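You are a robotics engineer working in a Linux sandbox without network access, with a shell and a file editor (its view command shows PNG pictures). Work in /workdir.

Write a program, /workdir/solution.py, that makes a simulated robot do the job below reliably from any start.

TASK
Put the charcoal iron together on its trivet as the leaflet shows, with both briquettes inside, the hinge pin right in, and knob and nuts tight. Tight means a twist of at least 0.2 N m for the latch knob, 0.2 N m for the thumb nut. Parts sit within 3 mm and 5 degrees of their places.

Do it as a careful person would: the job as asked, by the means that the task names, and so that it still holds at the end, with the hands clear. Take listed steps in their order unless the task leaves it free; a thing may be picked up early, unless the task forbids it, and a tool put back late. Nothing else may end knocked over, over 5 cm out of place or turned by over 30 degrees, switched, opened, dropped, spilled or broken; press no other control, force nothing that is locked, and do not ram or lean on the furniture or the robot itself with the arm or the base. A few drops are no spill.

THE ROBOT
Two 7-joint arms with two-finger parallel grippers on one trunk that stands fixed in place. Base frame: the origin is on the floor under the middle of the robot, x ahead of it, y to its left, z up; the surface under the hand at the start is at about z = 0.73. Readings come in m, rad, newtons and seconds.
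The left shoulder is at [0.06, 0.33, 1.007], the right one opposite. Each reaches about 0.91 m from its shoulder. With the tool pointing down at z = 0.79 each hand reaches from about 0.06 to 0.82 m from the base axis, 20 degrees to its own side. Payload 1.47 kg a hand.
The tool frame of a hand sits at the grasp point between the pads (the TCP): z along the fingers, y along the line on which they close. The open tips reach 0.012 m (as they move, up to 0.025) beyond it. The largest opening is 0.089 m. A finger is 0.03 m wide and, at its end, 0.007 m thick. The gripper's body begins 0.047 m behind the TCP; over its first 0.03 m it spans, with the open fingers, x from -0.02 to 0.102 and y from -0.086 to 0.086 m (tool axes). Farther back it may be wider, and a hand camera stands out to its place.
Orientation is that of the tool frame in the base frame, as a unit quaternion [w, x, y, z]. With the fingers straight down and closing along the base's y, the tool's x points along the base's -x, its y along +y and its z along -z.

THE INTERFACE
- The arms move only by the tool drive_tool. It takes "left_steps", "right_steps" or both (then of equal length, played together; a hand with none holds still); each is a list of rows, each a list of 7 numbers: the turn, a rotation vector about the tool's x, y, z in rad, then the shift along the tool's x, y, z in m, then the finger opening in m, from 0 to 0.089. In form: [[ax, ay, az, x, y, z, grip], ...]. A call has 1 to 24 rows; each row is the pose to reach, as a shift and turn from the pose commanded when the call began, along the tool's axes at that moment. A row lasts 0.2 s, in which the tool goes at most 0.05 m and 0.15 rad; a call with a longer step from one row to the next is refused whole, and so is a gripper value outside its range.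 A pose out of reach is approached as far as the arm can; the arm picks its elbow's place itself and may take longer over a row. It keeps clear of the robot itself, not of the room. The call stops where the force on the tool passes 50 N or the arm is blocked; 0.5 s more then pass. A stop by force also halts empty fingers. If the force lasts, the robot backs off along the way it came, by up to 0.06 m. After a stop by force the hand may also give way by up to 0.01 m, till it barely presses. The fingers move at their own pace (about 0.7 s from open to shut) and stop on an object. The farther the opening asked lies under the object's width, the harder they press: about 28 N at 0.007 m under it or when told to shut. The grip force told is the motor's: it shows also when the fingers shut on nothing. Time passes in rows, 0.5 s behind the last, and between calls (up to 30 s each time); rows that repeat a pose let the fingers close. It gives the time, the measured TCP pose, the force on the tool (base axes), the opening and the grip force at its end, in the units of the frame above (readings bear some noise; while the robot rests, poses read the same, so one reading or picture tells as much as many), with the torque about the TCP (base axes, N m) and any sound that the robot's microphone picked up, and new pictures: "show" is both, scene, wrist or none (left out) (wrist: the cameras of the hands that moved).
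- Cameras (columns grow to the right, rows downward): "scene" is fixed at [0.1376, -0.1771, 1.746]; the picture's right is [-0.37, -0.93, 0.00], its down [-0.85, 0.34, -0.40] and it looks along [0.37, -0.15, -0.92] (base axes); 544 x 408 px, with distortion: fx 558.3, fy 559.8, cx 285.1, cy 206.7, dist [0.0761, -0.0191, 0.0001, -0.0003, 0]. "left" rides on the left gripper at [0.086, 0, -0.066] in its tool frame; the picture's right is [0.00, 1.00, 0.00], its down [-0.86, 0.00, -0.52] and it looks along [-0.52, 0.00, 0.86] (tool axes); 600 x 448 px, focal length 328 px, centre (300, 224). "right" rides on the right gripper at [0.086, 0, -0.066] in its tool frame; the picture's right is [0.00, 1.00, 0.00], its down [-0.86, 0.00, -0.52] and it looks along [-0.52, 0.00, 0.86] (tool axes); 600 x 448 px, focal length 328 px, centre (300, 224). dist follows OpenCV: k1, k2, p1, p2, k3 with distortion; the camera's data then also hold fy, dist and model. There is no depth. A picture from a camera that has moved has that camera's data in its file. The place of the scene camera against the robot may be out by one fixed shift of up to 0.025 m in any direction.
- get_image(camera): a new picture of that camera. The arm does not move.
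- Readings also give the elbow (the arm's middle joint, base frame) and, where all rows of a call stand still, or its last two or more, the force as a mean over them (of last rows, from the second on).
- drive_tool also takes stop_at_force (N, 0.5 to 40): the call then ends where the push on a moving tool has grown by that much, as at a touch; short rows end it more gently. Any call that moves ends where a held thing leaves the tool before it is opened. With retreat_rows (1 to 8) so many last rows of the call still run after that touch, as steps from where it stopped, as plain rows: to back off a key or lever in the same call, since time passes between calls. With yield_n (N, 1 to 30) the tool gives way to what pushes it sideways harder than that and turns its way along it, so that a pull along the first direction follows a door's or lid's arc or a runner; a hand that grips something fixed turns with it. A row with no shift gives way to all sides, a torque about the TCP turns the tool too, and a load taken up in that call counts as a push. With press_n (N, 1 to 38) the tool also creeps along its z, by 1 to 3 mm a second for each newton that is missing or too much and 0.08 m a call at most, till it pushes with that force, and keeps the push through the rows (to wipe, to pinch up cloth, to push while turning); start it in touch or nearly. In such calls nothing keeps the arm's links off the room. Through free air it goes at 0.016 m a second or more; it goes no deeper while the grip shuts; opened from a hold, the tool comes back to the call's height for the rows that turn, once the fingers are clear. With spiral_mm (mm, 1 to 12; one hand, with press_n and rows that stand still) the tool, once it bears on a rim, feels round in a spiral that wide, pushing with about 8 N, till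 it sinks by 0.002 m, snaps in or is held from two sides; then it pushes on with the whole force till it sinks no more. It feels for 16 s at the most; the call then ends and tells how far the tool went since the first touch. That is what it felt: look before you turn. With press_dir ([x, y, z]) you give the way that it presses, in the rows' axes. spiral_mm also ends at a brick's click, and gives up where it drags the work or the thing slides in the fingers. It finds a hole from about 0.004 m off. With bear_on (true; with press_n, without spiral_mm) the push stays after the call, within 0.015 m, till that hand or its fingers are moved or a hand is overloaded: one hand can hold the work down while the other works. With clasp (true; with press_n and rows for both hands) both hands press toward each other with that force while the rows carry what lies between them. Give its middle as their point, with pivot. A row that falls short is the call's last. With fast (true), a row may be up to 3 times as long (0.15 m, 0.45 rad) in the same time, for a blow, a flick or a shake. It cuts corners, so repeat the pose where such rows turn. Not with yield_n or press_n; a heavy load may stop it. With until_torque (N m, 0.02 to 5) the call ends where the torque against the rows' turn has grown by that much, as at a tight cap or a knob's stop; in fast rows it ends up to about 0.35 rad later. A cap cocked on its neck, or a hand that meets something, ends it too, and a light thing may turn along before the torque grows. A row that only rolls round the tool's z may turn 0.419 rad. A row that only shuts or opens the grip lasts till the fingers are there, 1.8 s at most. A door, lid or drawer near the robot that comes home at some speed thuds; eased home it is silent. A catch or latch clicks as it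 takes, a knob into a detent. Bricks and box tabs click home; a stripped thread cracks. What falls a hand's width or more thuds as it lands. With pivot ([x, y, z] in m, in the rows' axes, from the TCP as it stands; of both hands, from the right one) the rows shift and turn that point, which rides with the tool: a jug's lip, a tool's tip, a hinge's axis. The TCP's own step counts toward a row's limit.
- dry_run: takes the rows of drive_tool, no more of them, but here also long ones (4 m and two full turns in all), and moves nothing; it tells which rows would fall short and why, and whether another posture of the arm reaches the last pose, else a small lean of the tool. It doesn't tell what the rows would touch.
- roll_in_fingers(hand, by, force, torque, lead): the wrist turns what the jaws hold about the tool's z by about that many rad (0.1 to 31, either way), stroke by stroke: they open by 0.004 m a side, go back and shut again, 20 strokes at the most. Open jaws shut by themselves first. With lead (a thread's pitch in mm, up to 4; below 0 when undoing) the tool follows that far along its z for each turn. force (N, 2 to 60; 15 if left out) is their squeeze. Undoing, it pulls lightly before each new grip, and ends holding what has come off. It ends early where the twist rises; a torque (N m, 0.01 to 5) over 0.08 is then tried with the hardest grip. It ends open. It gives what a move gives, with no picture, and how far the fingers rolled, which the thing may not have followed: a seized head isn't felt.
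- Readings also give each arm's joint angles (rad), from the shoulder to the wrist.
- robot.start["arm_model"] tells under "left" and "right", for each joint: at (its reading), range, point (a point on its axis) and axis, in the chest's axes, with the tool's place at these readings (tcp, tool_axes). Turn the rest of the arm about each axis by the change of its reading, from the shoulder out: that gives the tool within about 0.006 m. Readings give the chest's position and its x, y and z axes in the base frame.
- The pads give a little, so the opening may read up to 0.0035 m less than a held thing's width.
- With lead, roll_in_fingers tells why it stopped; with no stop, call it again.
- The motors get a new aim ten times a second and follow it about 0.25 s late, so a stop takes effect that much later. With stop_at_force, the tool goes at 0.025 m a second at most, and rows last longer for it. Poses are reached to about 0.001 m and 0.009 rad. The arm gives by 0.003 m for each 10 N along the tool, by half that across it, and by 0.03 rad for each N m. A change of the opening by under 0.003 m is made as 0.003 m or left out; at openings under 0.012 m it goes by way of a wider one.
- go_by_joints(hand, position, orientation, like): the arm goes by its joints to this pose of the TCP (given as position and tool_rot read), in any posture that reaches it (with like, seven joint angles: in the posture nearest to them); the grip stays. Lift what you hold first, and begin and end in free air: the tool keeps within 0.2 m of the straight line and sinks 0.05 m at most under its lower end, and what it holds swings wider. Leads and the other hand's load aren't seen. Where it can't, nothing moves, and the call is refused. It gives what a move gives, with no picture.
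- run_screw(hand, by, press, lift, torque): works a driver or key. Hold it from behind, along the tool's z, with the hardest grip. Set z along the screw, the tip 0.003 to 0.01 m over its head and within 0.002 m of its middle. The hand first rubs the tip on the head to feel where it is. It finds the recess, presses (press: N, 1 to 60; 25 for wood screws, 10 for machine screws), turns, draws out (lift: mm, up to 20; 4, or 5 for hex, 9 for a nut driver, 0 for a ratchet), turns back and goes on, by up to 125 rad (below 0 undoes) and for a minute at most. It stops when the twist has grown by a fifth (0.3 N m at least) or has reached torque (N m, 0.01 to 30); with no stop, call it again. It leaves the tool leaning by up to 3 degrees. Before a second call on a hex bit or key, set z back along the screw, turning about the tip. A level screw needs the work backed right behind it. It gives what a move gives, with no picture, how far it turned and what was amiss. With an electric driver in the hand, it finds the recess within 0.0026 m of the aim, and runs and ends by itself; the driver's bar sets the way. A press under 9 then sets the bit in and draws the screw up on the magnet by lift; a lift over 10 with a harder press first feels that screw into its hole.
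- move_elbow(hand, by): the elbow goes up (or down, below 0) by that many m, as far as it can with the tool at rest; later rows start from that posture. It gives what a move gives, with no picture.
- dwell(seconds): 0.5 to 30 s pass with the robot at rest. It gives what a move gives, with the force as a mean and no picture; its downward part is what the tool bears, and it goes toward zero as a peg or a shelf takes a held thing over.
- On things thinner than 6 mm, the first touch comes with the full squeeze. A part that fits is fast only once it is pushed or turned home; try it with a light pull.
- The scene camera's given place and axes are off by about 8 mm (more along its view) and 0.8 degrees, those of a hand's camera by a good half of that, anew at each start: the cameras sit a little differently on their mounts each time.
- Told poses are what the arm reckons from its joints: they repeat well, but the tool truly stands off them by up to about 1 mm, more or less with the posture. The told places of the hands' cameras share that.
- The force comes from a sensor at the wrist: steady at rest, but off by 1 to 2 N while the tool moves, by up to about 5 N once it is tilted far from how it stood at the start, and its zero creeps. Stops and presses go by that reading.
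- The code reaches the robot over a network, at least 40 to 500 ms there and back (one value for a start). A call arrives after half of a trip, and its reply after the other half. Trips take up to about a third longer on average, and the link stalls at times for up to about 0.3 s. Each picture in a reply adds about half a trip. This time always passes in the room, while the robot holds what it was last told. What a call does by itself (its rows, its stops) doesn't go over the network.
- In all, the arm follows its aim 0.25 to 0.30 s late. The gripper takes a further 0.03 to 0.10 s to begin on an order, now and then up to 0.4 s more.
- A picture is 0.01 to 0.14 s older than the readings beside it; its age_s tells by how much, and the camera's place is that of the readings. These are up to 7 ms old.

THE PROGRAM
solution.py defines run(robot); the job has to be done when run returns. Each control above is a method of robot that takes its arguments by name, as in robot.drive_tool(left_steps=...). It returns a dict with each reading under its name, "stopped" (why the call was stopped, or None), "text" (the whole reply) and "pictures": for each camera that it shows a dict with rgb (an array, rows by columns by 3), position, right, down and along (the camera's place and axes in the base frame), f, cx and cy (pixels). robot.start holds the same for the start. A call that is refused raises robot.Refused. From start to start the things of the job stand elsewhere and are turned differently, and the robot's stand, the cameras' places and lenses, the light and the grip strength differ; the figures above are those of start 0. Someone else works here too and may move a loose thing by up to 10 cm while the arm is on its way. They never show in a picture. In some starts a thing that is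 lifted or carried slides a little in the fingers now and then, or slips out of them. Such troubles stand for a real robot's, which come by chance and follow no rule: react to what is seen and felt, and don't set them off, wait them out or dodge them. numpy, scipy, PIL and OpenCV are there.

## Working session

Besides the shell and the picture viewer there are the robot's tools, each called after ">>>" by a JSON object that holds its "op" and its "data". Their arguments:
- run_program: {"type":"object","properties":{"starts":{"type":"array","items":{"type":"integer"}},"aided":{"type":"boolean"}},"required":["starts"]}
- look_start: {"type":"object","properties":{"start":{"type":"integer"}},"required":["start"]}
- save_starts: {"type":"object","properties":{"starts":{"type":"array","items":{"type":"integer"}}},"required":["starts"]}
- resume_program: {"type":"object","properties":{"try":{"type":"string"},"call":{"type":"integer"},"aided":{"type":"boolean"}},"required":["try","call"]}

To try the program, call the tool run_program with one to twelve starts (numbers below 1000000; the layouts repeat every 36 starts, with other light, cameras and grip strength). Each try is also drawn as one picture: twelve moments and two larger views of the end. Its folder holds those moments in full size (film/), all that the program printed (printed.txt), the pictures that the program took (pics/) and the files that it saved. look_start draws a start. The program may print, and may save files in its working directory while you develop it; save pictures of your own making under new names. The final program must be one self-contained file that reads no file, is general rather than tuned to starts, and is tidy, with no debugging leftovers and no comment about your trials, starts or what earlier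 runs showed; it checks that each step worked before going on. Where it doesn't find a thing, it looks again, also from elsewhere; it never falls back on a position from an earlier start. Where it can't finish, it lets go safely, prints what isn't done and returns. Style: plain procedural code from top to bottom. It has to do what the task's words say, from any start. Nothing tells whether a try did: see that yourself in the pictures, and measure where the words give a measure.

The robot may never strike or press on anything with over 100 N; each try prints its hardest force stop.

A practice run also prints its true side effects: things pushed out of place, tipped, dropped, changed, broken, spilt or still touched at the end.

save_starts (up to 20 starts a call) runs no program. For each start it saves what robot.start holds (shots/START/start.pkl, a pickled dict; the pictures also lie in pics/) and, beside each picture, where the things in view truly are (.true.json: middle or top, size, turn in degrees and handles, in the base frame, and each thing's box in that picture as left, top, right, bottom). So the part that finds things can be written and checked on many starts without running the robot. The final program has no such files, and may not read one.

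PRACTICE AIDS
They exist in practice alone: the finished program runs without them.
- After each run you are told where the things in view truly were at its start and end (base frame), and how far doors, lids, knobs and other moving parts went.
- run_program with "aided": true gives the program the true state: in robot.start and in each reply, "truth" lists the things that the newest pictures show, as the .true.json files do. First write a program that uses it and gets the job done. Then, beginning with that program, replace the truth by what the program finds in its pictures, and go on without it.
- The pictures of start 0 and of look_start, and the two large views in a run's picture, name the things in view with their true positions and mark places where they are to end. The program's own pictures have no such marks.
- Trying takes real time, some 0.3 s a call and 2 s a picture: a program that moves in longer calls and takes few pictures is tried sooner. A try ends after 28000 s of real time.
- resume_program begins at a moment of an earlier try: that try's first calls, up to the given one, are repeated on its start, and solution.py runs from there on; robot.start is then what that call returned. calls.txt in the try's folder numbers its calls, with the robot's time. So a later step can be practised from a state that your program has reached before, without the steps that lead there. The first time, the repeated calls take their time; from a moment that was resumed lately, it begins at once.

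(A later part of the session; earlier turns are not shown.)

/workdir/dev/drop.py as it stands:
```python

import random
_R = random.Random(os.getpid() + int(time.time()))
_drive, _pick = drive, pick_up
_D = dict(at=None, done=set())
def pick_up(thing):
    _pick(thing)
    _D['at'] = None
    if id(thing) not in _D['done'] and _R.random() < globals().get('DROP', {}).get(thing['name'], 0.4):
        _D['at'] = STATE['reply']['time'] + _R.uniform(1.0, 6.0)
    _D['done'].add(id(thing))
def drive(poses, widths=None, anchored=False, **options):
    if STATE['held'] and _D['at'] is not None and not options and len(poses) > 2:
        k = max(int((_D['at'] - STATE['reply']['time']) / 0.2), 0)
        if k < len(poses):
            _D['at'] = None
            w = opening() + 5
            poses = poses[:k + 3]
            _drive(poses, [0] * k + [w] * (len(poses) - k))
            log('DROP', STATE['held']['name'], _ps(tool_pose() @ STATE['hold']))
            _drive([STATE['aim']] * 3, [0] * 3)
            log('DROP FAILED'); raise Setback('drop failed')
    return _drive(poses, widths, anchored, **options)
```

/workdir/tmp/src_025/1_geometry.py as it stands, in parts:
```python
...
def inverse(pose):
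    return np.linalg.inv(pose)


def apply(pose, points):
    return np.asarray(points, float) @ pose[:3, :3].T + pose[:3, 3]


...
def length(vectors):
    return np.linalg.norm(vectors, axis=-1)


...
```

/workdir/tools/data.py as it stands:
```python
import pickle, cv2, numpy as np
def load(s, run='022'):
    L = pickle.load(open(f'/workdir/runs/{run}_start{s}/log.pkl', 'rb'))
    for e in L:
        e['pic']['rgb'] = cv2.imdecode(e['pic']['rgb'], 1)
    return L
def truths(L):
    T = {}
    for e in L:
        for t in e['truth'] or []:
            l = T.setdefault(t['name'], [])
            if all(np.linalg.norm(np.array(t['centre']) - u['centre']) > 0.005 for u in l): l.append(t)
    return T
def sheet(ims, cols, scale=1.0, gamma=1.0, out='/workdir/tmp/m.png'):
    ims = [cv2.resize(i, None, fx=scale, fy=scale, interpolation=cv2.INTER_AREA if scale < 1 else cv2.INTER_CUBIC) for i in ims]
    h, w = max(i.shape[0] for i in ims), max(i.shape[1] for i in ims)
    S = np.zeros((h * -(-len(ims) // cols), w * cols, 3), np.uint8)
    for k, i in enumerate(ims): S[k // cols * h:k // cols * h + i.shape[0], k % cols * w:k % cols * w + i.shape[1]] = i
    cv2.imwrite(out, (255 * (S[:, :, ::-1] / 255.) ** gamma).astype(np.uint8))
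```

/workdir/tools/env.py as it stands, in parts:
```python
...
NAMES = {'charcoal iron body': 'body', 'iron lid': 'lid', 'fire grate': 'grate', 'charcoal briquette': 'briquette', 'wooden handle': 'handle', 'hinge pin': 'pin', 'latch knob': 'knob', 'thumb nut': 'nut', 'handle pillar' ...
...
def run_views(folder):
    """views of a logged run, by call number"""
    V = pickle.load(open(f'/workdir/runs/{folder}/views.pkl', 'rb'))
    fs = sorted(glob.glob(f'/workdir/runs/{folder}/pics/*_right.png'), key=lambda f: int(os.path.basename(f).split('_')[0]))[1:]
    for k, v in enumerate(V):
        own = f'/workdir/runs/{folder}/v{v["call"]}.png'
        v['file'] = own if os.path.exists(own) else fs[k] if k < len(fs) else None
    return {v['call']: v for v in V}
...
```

>>> {"op": "run_program", "data": {"starts": [1,3,5,6,7,11], "aided": true}}

```text
start 1: the program ran to its end; ended at 1168 s after 469 calls; force stops 1, the hardest at 50 N; side effects: none; picture: runs/031_start1/film.png
truly, at the start (base frame, m): fire grate middle [0.632, -0.019, 0.754], turned -88.0 degrees; charcoal briquette middle [0.366, 0.024, 0.748], turned -61.0 degrees; charcoal briquette middle [0.377, -0.105, 0.748], turned -122.0 degrees; iron lid middle [0.665, -0.227, 0.783], turned -95.0 degrees; hinge pin middle [0.537, -0.52, 0.746], turned -90.0 degrees; handle pillar middle [0.361, -0.348, 0.758], turned 164.0 degrees; handle pillar middle [0.362, -0.204, 0.758], turned -101.0 degrees; wooden handle middle [0.545, -0.583, 0.743], turned -2.0 degrees; latch knob middle [0.504, -0.434, 0.753], turned -62.0 degrees; thumb nut middle [0.63, -0.399, 0.737], turned 112.0 degrees; thumb nut middle [0.726, -0.409, 0.737], turned 62.0 degrees; charcoal iron body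 middle [0.51, -0.243, 0.791], turned -90.0 degrees; pressure screw middle [0.555, 0.115, 0.767], turned -90.0 degrees; wing nut middle [0.485, 0.145, 0.749], turned -90.0 degrees; crank middle [0.372, 0.18, 0.741], turned 0.0 degrees
truly, at the end (base frame, m): fire grate middle [0.51, -0.235, 0.783], turned -90.0 degrees; charcoal briquette middle [0.509, -0.186, 0.788], turned -90.0 degrees; charcoal briquette middle [0.51, -0.268, 0.788], turned 150.0 degrees; iron lid middle [0.51, -0.243, 0.866], turned -90.0 degrees; hinge pin middle [0.501, -0.144, 0.822], turned -90.0 degrees; handle pillar middle [0.51, -0.18, 0.852], turned 158.0 degrees; handle pillar middle [0.509, -0.28, 0.852], turned -114.0 degrees; wooden handle middle [0.547, -0.592, 0.743], turned -3.0 degrees; latch knob middle [0.51, -0.326, 0.839], turned -71.0 degrees; thumb nut middle [0.63, -0.399, 0.737], turned 112.0 degrees; thumb nut middle [0.726, -0.409, 0.737], turned 62.0 degrees; charcoal iron body middle [0.509, -0.243, 0.791], turned -90.0 degrees; wing nut middle [0.485, 0.23, 0.749], turned -90.0 degrees; crank middle [0.372, 0.18, 0.741], turned 0.0 degrees; thick washer middle [0.565, 0.245, 0.749], turned -90.0 degrees; wing nut middle [0.485, 0.145, 0.749], turned -90.0 degrees
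grate: it slipped out of the fingers
lid: it slipped out of the fingers
pillar: it slipped out of the fingers
handle: stopped in row 1 (right hand): the force on the tool passed its limit at 50 N (the readings are from after the stop); the commanded pose is now the measured one
handle: there is no way to grip it
handle: there is no way to grip it
handle: there is no way to grip it
handle: there is no way to grip it
handle: there is no way to grip it
handle: there is no way to grip it
handle: there is no way to grip it
not done: handle, nut, nut

start 3: the program ran to its end; ended at 169 s after 60 calls; force stops 0; side effects: none; picture: runs/031_start3/film.png
truly, at the start (base frame, m): fire grate middle [0.485, -0.032, 0.754], turned 85.0 degrees; charcoal briquette middle [0.375, -0.089, 0.748], turned 170.0 degrees; charcoal briquette middle [0.309, -0.067, 0.748], turned 110.0 degrees; iron lid middle [0.63, -0.217, 0.783], turned -91.0 degrees; hinge pin middle [0.487, -0.52, 0.746], turned -90.0 degrees; handle pillar middle [0.541, -0.333, 0.758], turned 69.0 degrees; handle pillar middle [0.574, -0.495, 0.758], turned 40.0 degrees; wooden handle middle [0.324, -0.334, 0.743], turned 34.0 degrees; latch knob middle [0.406, -0.505, 0.753], turned -19.0 degrees; thumb nut middle [0.486, -0.396, 0.745], turned 75.0 degrees; thumb nut middle [0.471, -0.451, 0.745], turned -62.0 degrees; pressure screw middle [0.505, 0.115, 0.767], turned -90.0 degrees; charcoal iron body middle [0.46, -0.243, 0.791], turned -90.0 degrees; wing nut middle [0.435, 0.145, 0.749], turned -90.0 degrees; spacer tube middle [0.58, 0.1, 0.764], turned -90.0 degrees; crank middle [0.322, 0.18, 0.741], turned 0.0 degrees
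truly, at the end (base frame, m): fire grate middle [0.466, -0.101, 0.749], turned -4.0 degrees; charcoal briquette middle [0.374, -0.089, 0.748], turned 168.0 degrees; charcoal briquette middle [0.309, -0.067, 0.748], turned 110.0 degrees; iron lid middle [0.63, -0.217, 0.783], turned -91.0 degrees; handle pillar middle [0.541, -0.333, 0.758], turned 69.0 degrees; handle pillar middle [0.574, -0.495, 0.758], turned 40.0 degrees; wooden handle middle [0.324, -0.334, 0.743], turned 34.0 degrees; thumb nut middle [0.486, -0.396, 0.745], turned 75.0 degrees; thumb nut middle [0.471, -0.451, 0.745], turned -62.0 degrees; pressure screw middle [0.505, 0.115, 0.767], turned -90.0 degrees; spacer tube middle [0.58, 0.1, 0.764], turned -90.0 degrees; charcoal iron body middle [0.46, -0.243, 0.791], turned -90.0 degrees; spacer tube middle [0.58, 0.15, 0.764], turned -90.0 degrees; wing nut middle [0.435, 0.145, 0.749], turned -90.0 degrees; leaflet middle [0.805, -0.14, 0.863], turned -92.0 degrees; thick washer middle [0.515, 0.185, 0.749], turned -90.0 degrees
grate: it slipped out of the fingers
grate: there is no way to grip it
grate: there is no way to grip it
grate: there is no way to grip it
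grate: there is no way to grip it
grate: there is no way to grip it
grate: there is no way to grip it
grate: there is no way to grip it
not done: grate, briquette, briquette, lid, pin, knob, pillar, pillar, handle, nut, nut

start 5: the program ran to its end; ended at 1490 s after 439 calls; force stops 0; side effects: none; picture: runs/031_start5/film.png
truly, at the start (base frame, m): fire grate middle [0.711, -0.027, 0.754], turned 169.0 degrees; charcoal briquette middle [0.51, 0.053, 0.748], turned 177.0 degrees; charcoal briquette middle [0.472, -0.049, 0.748], turned 45.0 degrees; iron lid middle [0.752, -0.29, 0.783], turned -85.0 degrees; hinge pin middle [0.638, -0.52, 0.746], turned -90.0 degrees; handle pillar middle [0.499, -0.177, 0.758], turned -119.0 degrees; handle pillar middle [0.482, -0.374, 0.758], turned 163.0 degrees; wooden handle middle [0.481, -0.487, 0.743], turned -99.0 degrees; latch knob middle [0.557, -0.453, 0.753], turned 39.0 degrees; thumb nut middle [0.635, -0.422, 0.745], turned -78.0 degrees; thumb nut middle [0.67, -0.472, 0.745], turned 45.0 degrees; pressure screw middle [0.655, 0.115, 0.767], turned -90.0 degrees; wing nut middle [0.585, 0.145, 0.749], turned -90.0 degrees; crank middle [0.472, 0.18, 0.741], turned 0.0 degrees; charcoal iron body middle [0.61, -0.243, 0.791], turned -90.0 degrees; wing nut middle [0.585, 0.23, 0.749], turned -90.0 degrees
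truly, at the end (base frame, m): fire grate middle [0.718, -0.254, 0.757], turned -97.0 degrees; charcoal briquette middle [0.51, 0.053, 0.748], turned 177.0 degrees; charcoal briquette middle [0.472, -0.049, 0.748], turned 45.0 degrees; iron lid middle [0.752, -0.29, 0.783], turned -86.0 degrees; hinge pin middle [0.638, -0.52, 0.746], turned -90.0 degrees; handle pillar middle [0.499, -0.177, 0.758], turned -119.0 degrees; handle pillar middle [0.482, -0.374, 0.758], turned 163.0 degrees; wooden handle middle [0.481, -0.487, 0.743], turned -99.0 degrees; latch knob middle [0.557, -0.453, 0.753], turned 39.0 degrees; thumb nut middle [0.635, -0.422, 0.745], turned -78.0 degrees; thumb nut middle [0.67, -0.472, 0.745], turned 45.0 degrees; crank middle [0.472, 0.18, 0.741], turned 0.0 degrees; wing nut middle [0.585, 0.145, 0.749], turned -90.0 degrees; pressure screw middle [0.655, 0.115, 0.767], turned -90.0 degrees; wing nut middle [0.585, 0.23, 0.749], turned -90.0 degrees; thick washer middle [0.665, 0.185, 0.749], turned -90.0 degrees
grate: it slipped out of the fingers
grate: stopped in row 19 (right hand): the arm was blocked (forearm on something outside); the commanded pose is now the measured one
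grate: it isn't to be seen
grate: it isn't to be seen
grate: it isn't to be seen
grate: it isn't to be seen
grate: it isn't to be seen
grate: it isn't to be seen
not done: grate, briquette, briquette, lid, pin, knob, pillar, pillar, handle, nut, nut

start 6: the program ran to its end; ended at 481 s after 198 calls; force stops 0; side effects: none; picture: runs/031_start6/film.png
truly, at the start (base frame, m): fire grate middle [0.452, -0.066, 0.754], turned -90.0 degrees; charcoal briquette middle [0.32, -0.042, 0.748], turned 178.0 degrees; charcoal briquette middle [0.313, -0.178, 0.748], turned 134.0 degrees; iron lid middle [0.591, -0.329, 0.783], turned -84.0 degrees; hinge pin middle [0.487, -0.57, 0.746], turned -90.0 degrees; handle pillar middle [0.341, -0.279, 0.758], turned 48.0 degrees; handle pillar middle [0.365, -0.372, 0.758], turned 72.0 degrees; wooden handle middle [0.298, -0.386, 0.743], turned -104.0 degrees; latch knob middle [0.405, -0.536, 0.753], turned 37.0 degrees; thumb nut middle [0.422, -0.434, 0.742], turned -69.0 degrees; thumb nut middle [0.458, -0.506, 0.745], turned 165.0 degrees; pressure screw middle [0.505, 0.065, 0.767], turned -90.0 degrees; wing nut middle [0.435, 0.095, 0.749], turned -90.0 degrees; charcoal iron body middle [0.46, -0.293, 0.791], turned -90.0 degrees; spacer tube middle [0.58, 0.05, 0.764], turned -90.0 degrees; crank middle [0.322, 0.13, 0.741], turned 0.0 degrees
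truly, at the end (base frame, m): fire grate middle [0.461, -0.286, 0.783], turned -90.0 degrees; charcoal briquette middle [0.46, -0.237, 0.788], turned 90.0 degrees; charcoal briquette middle [0.46, -0.318, 0.788], turned 30.0 degrees; iron lid middle [0.46, -0.293, 0.866], turned -90.0 degrees; hinge pin middle [0.452, -0.194, 0.822], turned -90.0 degrees; handle pillar middle [0.341, -0.279, 0.758], turned 48.0 degrees; handle pillar middle [0.365, -0.372, 0.758], turned 72.0 degrees; wooden handle middle [0.298, -0.386, 0.743], turned -104.0 degrees; latch knob middle [0.407, -0.392, 0.745], turned -53.0 degrees; thumb nut middle [0.422, -0.435, 0.743], turned -62.0 degrees; thumb nut middle [0.458, -0.506, 0.745], turned 165.0 degrees; charcoal iron body middle [0.46, -0.293, 0.791], turned -90.0 degrees; lower roller middle [0.404, 0.425, 0.759], turned 180.0 degrees; wing nut middle [0.435, 0.18, 0.749], turned -90.0 degrees; leaflet middle [0.799, -0.245, 0.863], turned -83.0 degrees; thick washer middle [0.515, 0.195, 0.749], turned -90.0 degrees
knob: it slipped out of the fingers
knob: there is no way to grip it
knob: there is no way to grip it
knob: there is no way to grip it
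knob: there is no way to grip it
knob: there is no way to grip it
knob: there is no way to grip it
knob: there is no way to grip it
not done: knob, pillar, pillar, handle, nut, nut

start 7: the program ran to its end; ended at 1809 s after 789 calls; force stops 0; side effects: ci pillar1 was dropped, not set down; ci pillar0 was dropped, not set down; ci latch was dropped, not set down; picture: runs/031_start7/film.png
truly, at the start (base frame, m): fire grate middle [0.597, -0.116, 0.754], turned -88.0 degrees; charcoal briquette middle [0.46, -0.122, 0.748], turned 157.0 degrees; charcoal briquette middle [0.441, -0.316, 0.748], turned 78.0 degrees; iron lid middle [0.703, -0.376, 0.783], turned 76.0 degrees; hinge pin middle [0.588, -0.62, 0.746], turned -90.0 degrees; handle pillar middle [0.452, -0.643, 0.758], turned 12.0 degrees; handle pillar middle [0.746, -0.568, 0.758], turned 127.0 degrees; wooden handle middle [0.421, -0.534, 0.743], turned 128.0 degrees; latch knob middle [0.523, -0.611, 0.753], turned -95.0 degrees; thumb nut middle [0.566, -0.515, 0.745], turned -81.0 degrees; thumb nut middle [0.533, -0.568, 0.745], turned -90.0 degrees; pressure screw middle [0.605, 0.015, 0.767], turned -90.0 degrees; wing nut middle [0.535, 0.045, 0.749], turned -90.0 degrees; crank middle [0.422, 0.08, 0.741], turned 0.0 degrees; charcoal iron body middle [0.56, -0.343, 0.791], turned -90.0 degrees; spacer tube middle [0.68, 0.0, 0.764], turned -90.0 degrees
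truly, at the end (base frame, m): fire grate middle [0.561, -0.335, 0.783], turned -90.0 degrees; charcoal briquette middle [0.56, -0.368, 0.788], turned -30.0 degrees; charcoal briquette middle [0.56, -0.287, 0.788], turned 30.0 degrees; iron lid middle [0.56, -0.342, 0.866], turned -90.0 degrees; handle pillar middle [0.561, -0.279, 0.852], turned -67.0 degrees; handle pillar middle [0.559, -0.379, 0.852], turned 111.0 degrees; wooden handle middle [0.561, -0.329, 0.893], turned -90.0 degrees; latch knob middle [0.559, -0.426, 0.839], turned -130.0 degrees; thumb nut middle [0.56, -0.38, 0.913], turned -4.0 degrees; thumb nut middle [0.56, -0.28, 0.913], turned -39.0 degrees; charcoal iron body middle [0.56, -0.343, 0.791], turned -90.0 degrees; upper roller middle [0.424, 0.39, 0.759], turned -180.0 degrees; lower roller middle [0.504, 0.376, 0.759], turned -180.0 degrees; leaflet middle [0.918, -0.276, 0.863], turned -89.0 degrees; pressure block middle [0.407, 0.595, 0.766], turned -90.0 degrees; bearing block middle [0.48, 0.595, 0.761], turned -90.0 degrees
briquette: it slipped out of the fingers
pin: it slipped out of the fingers
knob: it slipped out of the fingers
pillar: it slipped out of the fingers
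pillar: it slipped out of the fingers
handle: it doesn't come down on its place
done

start 11: the program ran to its end; ended at 1684 s after 521 calls; force stops 0; side effects: none; picture: runs/031_start11/film.png
truly, at the start (base frame, m): fire grate middle [0.636, -0.044, 0.754], turned 83.0 degrees; charcoal briquette middle [0.443, -0.02, 0.748], turned 74.0 degrees; charcoal briquette middle [0.492, -0.126, 0.748], turned 112.0 degrees; iron lid middle [0.75, -0.267, 0.783], turned -106.0 degrees; hinge pin middle [0.637, -0.52, 0.746], turned -90.0 degrees; handle pillar middle [0.591, -0.436, 0.766], turned -87.0 degrees; handle pillar middle [0.427, -0.558, 0.758], turned -37.0 degrees; wooden handle middle [0.513, -0.376, 0.743], turned -95.0 degrees; latch knob middle [0.475, -0.52, 0.745], turned -29.0 degrees; thumb nut middle [0.646, -0.477, 0.745], turned -137.0 degrees; thumb nut middle [0.72, -0.534, 0.737], turned 42.0 degrees; charcoal iron body middle [0.61, -0.243, 0.791], turned -90.0 degrees; pressure screw middle [0.655, 0.115, 0.767], turned -90.0 degrees; wing nut middle [0.585, 0.145, 0.749], turned -90.0 degrees; crank middle [0.472, 0.18, 0.741], turned 0.0 degrees; spacer tube middle [0.73, 0.1, 0.764], turned -90.0 degrees
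truly, at the end (base frame, m): fire grate middle [0.61, -0.236, 0.783], turned -90.0 degrees; charcoal briquette middle [0.61, -0.269, 0.788], turned -30.0 degrees; charcoal briquette middle [0.61, -0.187, 0.788], turned 30.0 degrees; iron lid middle [0.767, -0.248, 0.755], turned -100.0 degrees; hinge pin middle [0.637, -0.52, 0.746], turned -90.0 degrees; handle pillar middle [0.591, -0.436, 0.766], turned -87.0 degrees; handle pillar middle [0.427, -0.558, 0.758], turned -37.0 degrees; wooden handle middle [0.513, -0.376, 0.743], turned -95.0 degrees; latch knob middle [0.475, -0.52, 0.745], turned -29.0 degrees; thumb nut middle [0.646, -0.477, 0.745], turned -137.0 degrees; thumb nut middle [0.72, -0.534, 0.737], turned 42.0 degrees; crank middle [0.472, 0.18, 0.741], turned 0.0 degrees; wing nut middle [0.585, 0.145, 0.749], turned -90.0 degrees; pressure screw middle [0.655, 0.115, 0.767], turned -90.0 degrees; wing nut middle [0.585, 0.23, 0.749], turned -90.0 degrees; thick washer middle [0.665, 0.185, 0.749], turned -90.0 degrees
briquette: it slipped out of the fingers
lid: it slipped out of the fingers
lid: it isn't to be seen
lid: stopped in row 19 (right hand): the arm was blocked (forearm on something outside); the commanded pose is now the measured one
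lid: it isn't to be seen
lid: it isn't to be seen
lid: stopped in row 20 (right hand): the arm was blocked (forearm on something outside); the commanded pose is now the measured one
lid: it isn't to be seen
lid: it isn't to be seen
not done: lid, pin, knob, pillar, pillar, handle, nut, nut
```

```bash
cd /workdir; for s in 1 3 5 6 7 11; do echo "--- $s"; grep -E "DROP|search ->|STOPPED|ELBOW|set_down start|strokes|come down" runs/031_start$s/trace.txt | cut -c1-170 | uniq -f2 | head -24; done
```

```text
--- 1
  45   139 DROP grate [615.4 -72.8 773.5] y-88.2 t0.2
  59   174 search -> grate [634.7 -19.1 729. ] y-90.5 t0.0 s1.00 err [-0.3  0.9 -1. ] dy-0.5 truetilt 0 lacking: 
  62   195 ELBOW now 50
 149   409 DROP lid [ 564.3 -153.9  843.8] y-89.8 t0.2
 163   444 search -> lid [ 626.8 -168.5  734.3] y-102.9 t7.9 s0.64 err [ 0.4  0.6 -1. ] dy0.1 truetilt 8 lacking: 
 414  1020 DROP pillar [ 403.3 -209.4  821.1] y-2.6 t0.1
 427  1051 search -> pillar [ 366.  -203.4  729.1] y-1.1 t0.0 s0.88 err [ 0.   0.6 -0.9] dy-0.1 truetilt 0 lacking: 
 463  1147 STOPPED stopped in row 1 (right hand): the force on the tool passed its limit at 50 N (the readings are from after the stop); the commanded pose is now the mea
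--- 3
  45   113 DROP grate [ 506.  -134.4  838.8] y-2.6 t0.2
  58   137 search -> grate [ 464.8 -107.2  748.5] y-3.7 t34.3 s0.49 err [ -2.4 -19.7  19.3] dy0.3 truetilt 136 lacking: 
--- 5
  47   120 DROP grate [ 643.8 -233.6  844.3] y-90.1 t0.1
  61   183 STOPPED stopped in row 19 (right hand): the arm was blocked (forearm on something outside); the commanded pose is now the measured one fetch/search/scan/travel
  62   185 ELBOW now 35
  77   244 ELBOW now 73
 119   362 ELBOW now 7
 125   374 search ->  lacking: grate
 141   467 ELBOW now 53
 167   551 ELBOW now 74
 189   596 search ->  lacking: grate
--- 6
 183   420 DROP knob [ 429.  -391.5  925.8] y29.7 t0.3
 196   448 search -> knob [ 407.8 -391.9  728.9] y37.5 t0.0 s0.90 err [ 0.8  0.1 -0.6] dy0.5 truetilt 0 lacking: 
--- 7
  95   246 DROP briquette [ 529.2 -223.2  845.3] y5.9 t0.4
 108   276 search -> briquette [ 507.8 -180.8  729.6] y-115.9 t0.0 s0.77 err [ 0.8  1.2 -0.4] dy0.1 truetilt 0 lacking: 
 178   445 DROP pin [ 518.4 -419.   935.3] y-0.1 t0.2
 182   453 ELBOW now 72
 192   475 search -> pin [ 377.3 -402.   737.1] y122.1 t0.0 s0.85 err [ 0.6  0.3 -0.9] dy0.1 truetilt 90 lacking: 
 238   598 DROP knob [ 512.4 -452.8  926.5] y-90.7 t0.2
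 242   608 ELBOW now 73
 252   632 search -> knob [ 511.8 -453.   729.6] y150.6 t0.0 s0.91 err [0.8 0.  0.1] dy-0.4 truetilt 0 lacking: 
 264   668 set_down start
 424   988 DROP pillar [ 554.5 -352.5  935.2] y-29.3 t0.3
 437  1020 search -> pillar [ 539.  -394.1  823.5] y-4.2 t0.3 s0.89 err [ 1.2 -0.2 -0.5] dy-0.2 truetilt 0 lacking: 
 477  1124 DROP pillar [ 572.8 -444.6  919.5] y-14.1 t0.1
 490  1156 search -> pillar [ 609.6 -472.6  729.4] y-2.0 t0.0 s0.92 err [ 0.6  0.4 -0.6] dy0.0 truetilt 0 lacking: 
--- 11
  97   228 DROP briquette [ 507.5 -167.9  811.9] y-10.0 t0.4
 110   254 search -> briquette [ 494.6 -130.7  728.9] y54.9 t0.0 s0.64 err [ 1.6  0.3 -1.1] dy-0.1 truetilt 0 lacking: 
 150   347 DROP lid [ 643.2 -155.8  844. ] y-90.1 t0.3
 214   547 search ->  lacking: lid
 230   642 ELBOW now 72
 253   725 STOPPED stopped in row 19 (right hand): the arm was blocked (forearm on something outside); the commanded pose is now the measured one fetch/search/scan/travel
 254   727 ELBOW now 74
 270   786 ELBOW now 16
 317   918 search ->  lacking: lid
 392  1231 STOPPED stopped in row 20 (right hand): the arm was blocked (forearm on something outside); the commanded pose is now the measured one fetch/search/scan/travel
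 393  1233 ELBOW now 4
 455  1423 search ->  lacking: lid
 471  1517 ELBOW now 54
 497  1603 ELBOW now 16
 519  1650 search ->  lacking: lid
```

```bash
cd /workdir && ls runs/031_start3/film | head -20; cat tools/mont.py | head -30; sed -n '/==== 8/,$p' runs/031_start1/trace.txt | cut -c1-160 | head -9; grep -E "^46[0-5] " runs/031_start1/moves.txt | cut -c1-200; grep -B1 "forearm on" runs/031_start5/moves.txt runs/031_start11/moves.txt | cut -c18-230; sed -n '/==== 8/,/==== 9/p' runs/031_start7/trace.txt | grep -v "sight" | cut -c1-130
```

```text
00_0s.png
01_14s.png
02_30s.png
03_35s.png
04_47s.png
05_64s.png
06_92s.png
07_102s.png
08_114s.png
09_121s.png
10_136s.png
11_169s.png
import sys, cv2, numpy as np, os
out=sys.argv[1]; cols=int(sys.argv[2]); sc=float(sys.argv[3]); fs=sys.argv[4:]
g=float(os.environ.get('G',1)); crop=os.environ.get('CROP')
ims=[cv2.imread(f) for f in fs]
if crop:
    a=[int(v) for v in crop.split(',')]; ims=[i[a[1]:a[3],a[0]:a[2]] for i in ims]
ims=[(255*(i/255.)**g).astype(np.uint8) for i in ims]
ims=[cv2.resize(i,None,fx=sc,fy=sc,interpolation=cv2.INTER_CUBIC if sc>1 else cv2.INTER_AREA) for i in ims]
h=max(i.shape[0] for i in ims); w=max(i.shape[1] for i in ims)
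rows=(len(ims)+cols-1)//cols
M=np.zeros((rows*h,cols*w,3),np.uint8)
for k,i in enumerate(ims):
    r,c=divmod(k,cols); M[r*h:r*h+i.shape[0],c*w:c*w+i.shape[1]]=i
    cv2.putText(M,'/'.join(fs[k].replace('/pics','').split('/')[-2:]),(c*w+4,r*h+14),0,0.45,(0,255,255),1)
cv2.imwrite(out,M)
 454  1123 carry_out ==== 8 handle
 454  1123 plan_grip -> handle tool [ 546.3 -568.9  765.6] y177.5 t30.0 hold [ 0.  -6.5 37.5] lean 0.0 side 28.6
 456  1130 sight -> [ 545.8 -583.   729.1] y177.5 t0.0 s0.87 err [ 0.8 -0.  -0.9] dy-0.5 truetilt 0
 458  1135 sight -> [ 545.8 -582.5  729.4] y177.7 t0.0 s0.93 err [ 0.8  0.5 -0.6] dy-0.3 truetilt 0
 460  1140 sight -> [ 545.8 -582.4  729.4] y177.7 t0.0 s0.87 err [ 0.8  0.6 -0.6] dy-0.3 truetilt 0
 463  1147 STOPPED stopped in row 1 (right hand): the force on the tool passed its limit at 50 N (the readings are from after the stop); the commanded pose is n
 463  1147 pick_up SETBACK stopped in row 1 (right hand): the force on the tool passed its limit at 50 N (the readings are from after the stop); the commanded p
 463  1147 plan_grip -> handle tool [ 546.3 -569.3  765.1] y177.7 t30.0 hold [ 0.  -6.5 37.5] lean 0.0 side 28.6
 465  1152 sight -> [ 547.5 -592.2  729.4] y177.3 t0.0 s1.00 err [ 0.5 -0.2 -0.6] dy0.3 truetilt 0
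460 1139.5 fetch/pick_up/pick_up/take_view 1 [ 547.  -549.5  800. ] y177.6 t30.0 F [ 0.3 -0.2  0.3] T [0.03, 0.1, -0.09] w38.1 0.1 el-157/395 
461 1141.4 fetch/pick_up/pick_up/move 2 [ 547.2 -553.6  792.8] y177.6 t29.9 F [ 0.4 -0.2  0.3] T [0.03, 0.11, -0.09] w38.1 0.1 el-157/393 
462 1145.0 fetch/pick_up/pick_up/feel/move 12 [ 546.7 -569.1  765.2] y177.6 t30.0 F [0.6 0.2 0.4] T [-0.01, 0.14, -0.1] w38.1 0.0 el-156/382 
463 1146.6 fetch/pick_up/pick_up/set_grip 3 [ 550.3 -568.   777.3] y177.4 t30.7 F [-0.1  0.6  5.4] T [-0.06, 0.2, -0.13] w0.0 21.9 el-157/386 stops so far: 1, the hardest at 50 N|stopped in row 1 (rig
464 1150.8 fetch/pick_up/pick_up/travel 10 [ 548.7 -467.9  837.5] y177.6 t29.7 F [ 0.4 -0.2 -0.1] T [0.0, 0.11, -0.11] w38.1 0.0 el-164/433 stops so far: 1, the hardest at 50 N
465 1152.2 fetch/pick_up/pick_up/take_view 1 [ 548.7 -467.9  837.4] y177.6 t29.7 F [ 0.5 -0.1 -0.1] T [-0.01, 0.13, -0.11] w38.1 0.1 el-164/433 stops so far: 1, the hardest at 50 N
oves.txt-60 147.9 fetch/search/scan/take_view 1 [ 653.7 -154.1  969.3] y180.0 t30.7 F [-0.3  0.2 -0.3] T [-0.04, -0.04, -0.02] w29.6 0.0 el85/233 
oves.txt:61 183.0 fetch/search/scan/travel 20 [ 501.6 -416.9  966.7] y181.2 t30.5 F [-0.3  0.2 -0.3] T [-0.03, -0.05, -0.02] w88.5 0.2 el165/124 the right forearm leant on something, up to 42 N|hardest press of ba

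moves.txt-252 689.2 fetch/search/scan/take_view 1 [490.4   1.8 969. ] y179.9 t31.0 F [ 1.   0.  -0.5] T [-0.01, 0.08, 0.0] w29.9 0.1 el2/315 
moves.txt:253 725.2 fetch/search/scan/travel 20 [ 451.9 -324.5  967.9] y180.4 t31.1 F [ 1.   0.  -0.7] T [-0.01, 0.07, 0.0] w88.8 0.0 el160/112 the right forearm leant on something, up to 30 N|stops so far: 1|stop

moves.txt-391 1196.8 fetch/search/scan/take_view 1 [653.1 -75.6 968.5] y180.1 t31.1 F [ 1.   0.5 -0.5] T [-0.08, 0.09, -0.03] w29.7 0.1 el-74/406 stops so far: 1
moves.txt:392 1230.9 fetch/search/scan/travel 20 [ 506.1 -406.6  967.3] y180.6 t31.0 F [ 0.9  0.3 -0.5] T [-0.04, 0.08, -0.01] w88.8 0.1 el176/110 the right forearm leant on something, up to 25 N|stops so far: 2|s
 517  1224 carry_out ==== 8 handle
 517  1224 plan_grip -> handle tool [ 421.8 -533.9  761.2] y128.3 t0.0 hold [ 0.   0.  31.8] lean 0.0 side 0.0
 527  1248 pick_up -> w27.9 hold [ 0.2  0.  31.4] lean 0.0 side 0.0
 528  1249 measure_hold -> [ 0.9 -0.  31.4] lean 0.0 side -0.0 s0.78 err [ 0.7 -0.9 -0.7] dy-0.3 truetilt 0
 532  1259 measure_hold -> [ 0.8  0.  31.4] lean 0.0 side -0.0 s0.77 err [ 0.1 -0.6 -0.7] dy0.5 truetilt 0
 534  1263 measure_hold -> [ 0.9 -0.  31.4] lean -0.1 side 0.0 s0.87 err [ 0.3 -0.5 -0.4] dy0.5 truetilt 0
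 537  1271 work_in -> short 0.0 calls 3 moved [ 0.4 -0.2 -8.3]
 549  1289 work_in -> short 28.8 calls 12 moved [-1.  -0.  -7.9]
 551  1294 feel -> 28.8 F [ 0.2 -0.5  1.2]
 551  1294 lower -> 23.8
 551  1294 let_go F [ 0.2 -0.5  1.2] T -0.01
 557  1304 feel -> 29.4 F [-0.6 -0.8  1.8]
 558  1306 plan_grip -> handle tool [ 561.  -329.4  936.6] y269.5 t0.0 hold [ 0.   0.  31.8] lean 0.0 side 0.0
 569  1332 pick_up -> w27.9 hold [ 0.3  0.  31.6] lean 0.0 side 0.0
 570  1333 measure_hold -> [ 0.5 -0.1 31.2] lean 0.9 side -0.0 s0.79 err [ 0.8 -0.1 -1.2] dy-0.4 truetilt 0
 575  1347 measure_hold -> [ 0.5  0.  31.4] lean 0.5 side -0.0 s0.84 err [ 0.7 -0.2 -0.6] dy-0.5 truetilt 1
 577  1351 measure_hold -> [ 0.5  0.  31.6] lean 0.2 side -0.0 s0.84 err [ 0.   0.1 -1.6] dy-0.8 truetilt 1
 580  1359 work_in -> short 0.0 calls 3 moved [-0.2 -0.4 -7.8]
 582  1365 work_in -> short 0.0 calls 2 moved [  0.4   0.  -33.9]
 584  1368 feel -> 4.5 F [-0.8 -1.   1.4]
 584  1368 lower -> -0.5
 584  1368 let_go F [-0.8 -1.   1.4] T 0.0
 586  1371 carry_out ==== 9 nut
```

```bash
cd /workdir
sed -n '/==== 5/,/==== 8/p' runs/031_start7/trace.txt | grep -v "sight\|measure\|work_in" | cut -c1-140; grep -h -i "thud\|sound" runs/031_start*/moves.txt | sed 's/\[.*el-\?[0-9]*\/[0-9]*//' | cut -c1-200
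```

```text
 224   564 carry_out ==== 5 knob
 224   564 plan_grip -> knob tool [ 524.1 -611.   767.1] y264.7 t0.0 hold [ 0.   0.  29.9] lean 0.0 side -0.0
 235   590 pick_up -> w26.4 hold [ 0.3  0.  30. ] lean 0.0 side 0.0
 238   598 DROP knob [ 512.4 -452.8  926.5] y-90.7 t0.2
 239   600 search for knob
 242   608 ELBOW now 73
 252   632 search -> knob [ 511.8 -453.   729.6] y150.6 t0.0 s0.91 err [0.8 0.  0.1] dy-0.4 truetilt 0 lacking: 
 252   632 plan_grip -> knob tool [ 511.8 -453.   757.5] y30.6 t0.0 hold [ 0.  -0.  27.9] lean 0.0 side 0.0
 263   667 pick_up -> w26.4 hold [ 0.2 -0.  27.7] lean 0.0 side 0.0
 264   668 set_down start
 268   681 feel -> 6.0 F [0.1 0.2 1.8]
 269   682 let_go F [0.2 0.3 1.1] T 0.0
 271   686 plan_grip -> knob tool [ 445.9 -428.2  757.5] y120.0 t0.0 hold [ 0.   0.  27.9] lean 0.0 side -0.0
 281   708 pick_up -> w26.4 hold [-0.5  0.  27.8] lean 0.0 side 0.0
 292   736 feel -> 2.9 F [-0.3  0.1  1.3]
 403   942 turn_home -> yaw 48 rest 0.01: 0.14 0.10 0.09 0.05
 408   951 turn_home -> yaw 91 rest 0.00: 0.14 0.10 0.09 0.05 0.23 0.33
 408   951 let_go F [ 0.4 -0.2  1.4] T 0.33
 410   954 carry_out ==== 6 pillar
 410   954 plan_grip -> pillar tool [ 455.1 -642.7  790.3] y198.4 t8.0 hold [ 6.4 -0.  60.6] lean 8.0 side -0.0
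 421   980 pick_up -> w18.0 hold [ 7.1  0.  60.3] lean 8.0 side 0.0
 424   988 DROP pillar [ 554.5 -352.5  935.2] y-29.3 t0.3
 425   989 search for pillar
 437  1020 search -> pillar [ 539.  -394.1  823.5] y-4.2 t0.3 s0.89 err [ 1.2 -0.2 -0.5] dy-0.2 truetilt 0 lacking: 
 437  1020 plan_grip -> pillar tool [ 539.3 -394.3  884.5] y220.7 t0.3 hold [ 0. -0. 61.] lean 0.0 side -0.0
 447  1051 pick_up -> w16.8 hold [ 0.   0.  60.6] lean 0.0 side 0.0
 462  1088 feel -> 5.5 F [ 0.2 -0.1  1.5]
 462  1088 lower -> 0.5
 462  1088 let_go F [ 0.2 -0.1  1.5] T 0.01
 464  1092 carry_out ==== 7 pillar
 464  1092 plan_grip -> pillar tool [ 745.1 -568.9  789.7] y192.3 t8.0 hold [-6.4  0.  60.6] lean -8.0 side -0.0
 475  1118 pick_up -> w16.8 hold [-6.4  0.  60.3] lean -8.0 side -0.0
 477  1124 DROP pillar [ 572.8 -444.6  919.5] y-14.1 t0.1
 478  1125 search for pillar
 490  1156 search -> pillar [ 609.6 -472.6  729.4] y-2.0 t0.0 s0.92 err [ 0.6  0.4 -0.6] dy0.0 truetilt 0 lacking: 
 490  1156 plan_grip -> pillar tool [ 609.6 -472.6  790.4] y163.0 t0.0 hold [ 0. -0. 61.] lean 0.0 side -0.0
 500  1183 pick_up -> w16.8 hold [ 0.5  0.  60.7] lean 0.0 side 0.0
 515  1221 feel -> 5.5 F [ 0.  -0.1  1.6]
 515  1221 lower -> 0.5
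 515  1221 let_go F [ 0.  -0.1  1.6] T 0.0
 517  1224 carry_out ==== 8 handle
414 1020.0 slip_on/find_hole/hover/travel 7  heard: thud
183 420.0 screw_on/find_hole/hover/travel 3  heard: thud
178 444.6 push_pin/hover/travel 15  heard: thud
238 598.3 screw_on/find_hole/hover/travel 3  heard: thud
423 986.2 slip_on/find_hole/hover/travel 20  heard: thud
477 1123.6 slip_on/find_hole/hover/travel 15  heard: thud
```

```bash
cd /workdir && python3 - <<'E'
exec(open('/workdir/tools/env.py').read())
ims=[]
for run,name in (('031_start3','grate'),('031_start5','grate'),('031_start11','lid'),('031_start6','knob')):
    V=run_views(run); best=None
    last=[t for v in V.values() for t in (v['truth'] or []) if NAMES.get(t['name'])==name][-1]; print(run,last)
    c=np.array(last['centre'])*1000
    for k,v in list(V.items())[-14:]:
        cam=v['tool']@v['mount']; p=apply(inverse(cam),c); px=p[:2]/p[2]*328+(300,224)
        d=length(px-(300,170))
        if v['file'] and (best is None or d<best[0]): best=d,v,px
    im=cv2.imread(best[1]['file']); x,y=best[2].astype(int); x=np.clip(x,130,470); y=np.clip(y,110,338)
    ims.append(cv2.resize((255*(im[y-110:y+110,x-130:x+130]/255.)**0.6).astype(np.uint8),None,fx=1.8,fy=1.8,interpolation=cv2.INTER_CUBIC))
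cv2.imwrite('tmp/a.png',np.vstack([np.hstack(ims[:2]),np.hstack(ims[2:])]))
E
```

```text
031_start3 {'name': 'fire grate', 'centre': [0.466, -0.101, 0.749], 'size': [0.148, 0.082, 0.048], 'yaw': -4.0, 'tilt': 136, 'foot_top_z': [0.703, 0.795]}
031_start5 {'name': 'fire grate', 'centre': [0.718, -0.254, 0.757], 'size': [0.148, 0.082, 0.048], 'yaw': -97.0, 'tilt': 122, 'foot_top_z': [0.704, 0.809]}
031_start11 {'name': 'iron lid', 'centre': [0.767, -0.248, 0.755], 'size': [0.215, 0.096, 0.106], 'yaw': -100.0, 'tilt': 116, 'foot_top_z': [0.689, 0.821]}
031_start6 {'name': 'latch knob', 'centre': [0.407, -0.392, 0.745], 'size': [0.027, 0.027, 0.031], 'yaw': -53.0, 'tilt': 0, 'foot_top_z': [0.73, 0.761]}
```

View /workdir/tmp/a.png

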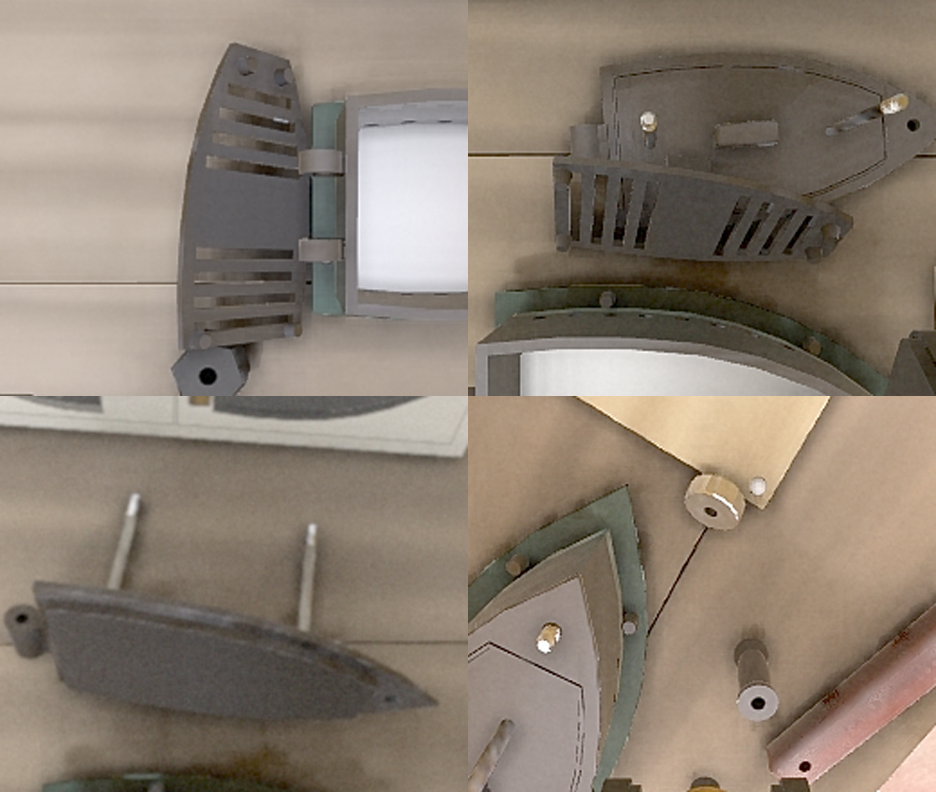

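```bash
cd /workdir && for f in runs/02[4-7]_start*; do n=$(grep -c "slipped" $f/printed.txt); m=$(grep -c "where it was" $f/printed.txt); p=$(grep -c "pick_up ->" $f/trace.txt); echo -n "${f#runs/}:$p/$n/$m "; done; echo; grep -h -B1 -A1 "left the\|leaves\|slipped\|left your" runs/02[4-7]_start*/moves.txt | cut -c1-130 | head -20
for s in 1 3 5 6 7 11; do echo "-- $s: $(grep -m1 ' body ' runs/031_start$s/trace.txt)"; sed -n '/==== 0/,/==== 1/p;/==== 3/,/==== 4/p' runs/031_start$s/trace.txt | grep "sight_iron\|work_in" | cut -c12-110 | head -8; done 2>&1 | head -42
```

```text
024_start0:13/2/3 025_start0:6/1/0 025_start1:11/0/0 025_start10:11/0/0 025_start11:11/0/0 025_start2:12/1/0 025_start3:11/0/0 025_start4:6/1/0 025_start5:11/0/0 025_start6:11/0/1 025_start7:11/0/0 025_start8:3/1/0 025_start9:9/1/0 026_start1:7/0/1 026_start9:5/0/1 027_start1:8/0/0 027_start9:12/0/1 
200 354.6 fetch/take_view 1 [ 590.2 -327.8  793. ] y267.2 t0.2 F [-0.2  0.3 -6.2] T [-0.03, -0.02, -0.01] w12.1 28.1 
201 356.1 slip_on/find_hole/hover/travel/glide 4 [ 589.6 -328.4  896.4] y267.2 t0.2 F [-0.3  0.  -0.1] T [-0.01, -0.05, -0.01] w0.
202 360.1 fetch/search/scan/travel/glide 16 [ 485.6 -484.7  968.8] y179.9 t30.9 F [ 0.1 -1.  -0.5] T [0.13, -0.02, 0.07] w0.0 22.4
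--
320 558.6 fetch/take_view 1 [ 581.  -603.9  783.2] y230.0 t8.0 F [-0.2  0.1 -0.5] T [0.01, -0.03, -0.01] w26.4 28.5 
321 561.0 fetch/set_down/travel/glide 6 [ 581.5 -604.   964.9] y230.1 t8.0 F [-0.2  0.1  0.2] T [0.02, -0.05, -0.01] w0.0 22.2 hea
322 564.4 fetch/search/scan/travel/glide 13 [ 479.6 -542.4  968.7] y180.1 t31.0 F [-0.2 -1.3 -0.4] T [0.19, -0.06, 0.09] w0.0 22.6
--
235 411.4 fetch/take_view 1 [ 459.7 -281.4  870.4] y269.8 t0.1 F [-0.1 -0.1 -6.2] T [0.01, -0.01, -0.01] w12.1 27.6 
236 412.7 close_lid/find_hole/hover/travel/glide 2 [ 460.1 -281.2  898.5] y269.8 t0.0 F [-0.4 -0.2  0. ] T [0.04, -0.05, -0.01] w0
237 416.8 fetch/search/scan/travel/glide 17 [ 360.2 -283.2  968.5] y179.9 t31.1 F [-0.2 -1.4 -0.2] T [0.18, -0.05, 0.1] w0.0 23.1 
--
199 358.3 fetch/pick_up/feel/move 6 [ 653.8 -209.6  789.9] y255.8 t0.1 F [-0.5  0.1  0. ] T [-0.01, -0.08, -0.01] w12.0 0.1 stops 
200 358.8 fetch/take_view 1 [ 652.9 -209.4  787.6] y255.8 t0.1 F [-0.1  0.2  0.5] T [-0.02, -0.01, -0.01] w0.0 22.2 stops so far: 
201 360.4 fetch/search/scan/travel/glide 4 [ 652.8 -209.7  878.3] y255.8 t0.3 F [0.1 0.  0.4] T [0.0, 0.01, -0.01] w0.0 22.7 stops
--
283 462.4 fetch/pick_up/set_grip 3 [ 510.2 -231.   851. ] y270.2 t0.4 F [-0.2  0.2  0. ] T [-0.25, 0.02, -0.06] w12.0 28.3 
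284 464.2 fetch/pick_up/feel/move 6 [ 510.9 -230.8  871. ] y270.2 t0.5 F [-0.3  0.3 -0.3] T [-0.04, -0.02, 0.01] w0.0 22.7 stopped
285 465.3 fetch/search/scan/travel/glide 2 [ 510.5 -231.   878.6] y270.2 t0.5 F [-0.1  0.2  0. ] T [-0.04, 0.0, -0.01] w0.0 22.7 
--
-- 1:       body [ 509.8 -154.7  746.1] y-89.9 t0.0 0.92
sight_iron -> body [ 509.8 -154.9  746. ] y-89.9 t0.0 s1.05 err [-0.   0.6 -0.5] dy0.1 truetilt 0
sight_iron -> body [ 509.8 -154.8  746. ] y-89.9 t0.0 s0.93 err [-0.   0.7 -0.5] dy0.1 truetilt 0
work_in -> short 0.0 calls 3 moved [  0.1  -0.1 -63.6]
sight_iron -> body [ 508.8 -154.7  745.6] y-89.7 t0.0 s0.90 err [ 0.3 -0.2 -1. ] dy0.3 truetilt 0
sight_iron -> body [ 508.8 -154.7  745.6] y-89.7 t0.0 s0.86 err [ 0.3 -0.2 -1. ] dy0.3 truetilt 0
work_in -> short 0.0 calls 3 moved [-0.5 -0.3 -8.4]
work_in -> short 0.0 calls 2 moved [  0.7   0.3 -10.9]
-- 3:       body [ 459.6 -155.1  745.5] y-90.0 t0.0 1.08
-- 5:       body [ 610.2 -154.4  746.2] y-89.9 t0.0 1.09
-- 6:       body [ 460.5 -204.5  745.9] y-89.9 t0.0 1.10
sight_iron -> body [ 460.8 -204.6  746.1] y-89.9 t0.0 s1.10 err [ 1.   0.9 -0.4] dy0.1 truetilt 0
sight_iron -> body [ 460.8 -204.5  746.1] y-89.9 t0.0 s0.99 err [ 1.   0.9 -0.4] dy0.1 truetilt 0
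work_in -> short 0.0 calls 3 moved [  0.4  -0.2 -63.6]
sight_iron -> body [ 460.3 -204.3  746. ] y-90.1 t0.0 s1.41 err [ 0.2  1.1 -0.6] dy-0.1 truetilt 0
sight_iron -> body [ 460.3 -204.3  746. ] y-90.1 t0.0 s1.41 err [ 0.2  1.2 -0.6] dy-0.1 truetilt 0
work_in -> short 0.0 calls 3 moved [ 0.2  0.2 -7.5]
work_in -> short 0.0 calls 2 moved [ -0.2  -0.5 -11.3]
-- 7:       body [ 561.  -254.7  746.6] y-90.1 t0.0 1.03
sight_iron -> body [ 560.9 -254.3  746.2] y-90.1 t0.0 s1.27 err [ 0.8  1.2 -0.3] dy-0.1 truetilt 0
sight_iron -> body [ 560.9 -254.3  746.2] y-90.1 t0.0 s1.23 err [ 0.8  1.2 -0.3] dy-0.1 truetilt 0
work_in -> short 0.0 calls 3 moved [  0.9   0.3 -62.8]
sight_iron -> body [ 561.  -254.5  746.4] y-90.1 t0.0 s1.30 err [ 0.8  1.  -0.2] dy-0.1 truetilt 0
sight_iron -> body [ 561.  -254.5  746.4] y-90.1 t0.0 s1.30 err [ 0.8  1.  -0.2] dy-0.1 truetilt 0
work_in -> short 0.0 calls 6 moved [-0.8 -0.8 -8.3]
work_in -> short 0.0 calls 2 moved [ -0.    0.6 -10.8]
-- 11:       body [ 610.7 -155.4  745.6] y-90.1 t0.0 0.69
sight_iron -> body [ 610.5 -155.3  745.6] y-90.1 t0.0 s0.80 err [ 0.4  0.2 -0.9] dy-0.1 truetilt 0
sight_iron -> body [ 610.5 -155.3  745.5] y-90.1 t0.0 s0.80 err [ 0.4  0.2 -1. ] dy-0.1 truetilt 0
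work_in -> short 0.0 calls 3 moved [ -0.3   0.3 -63.5]
```

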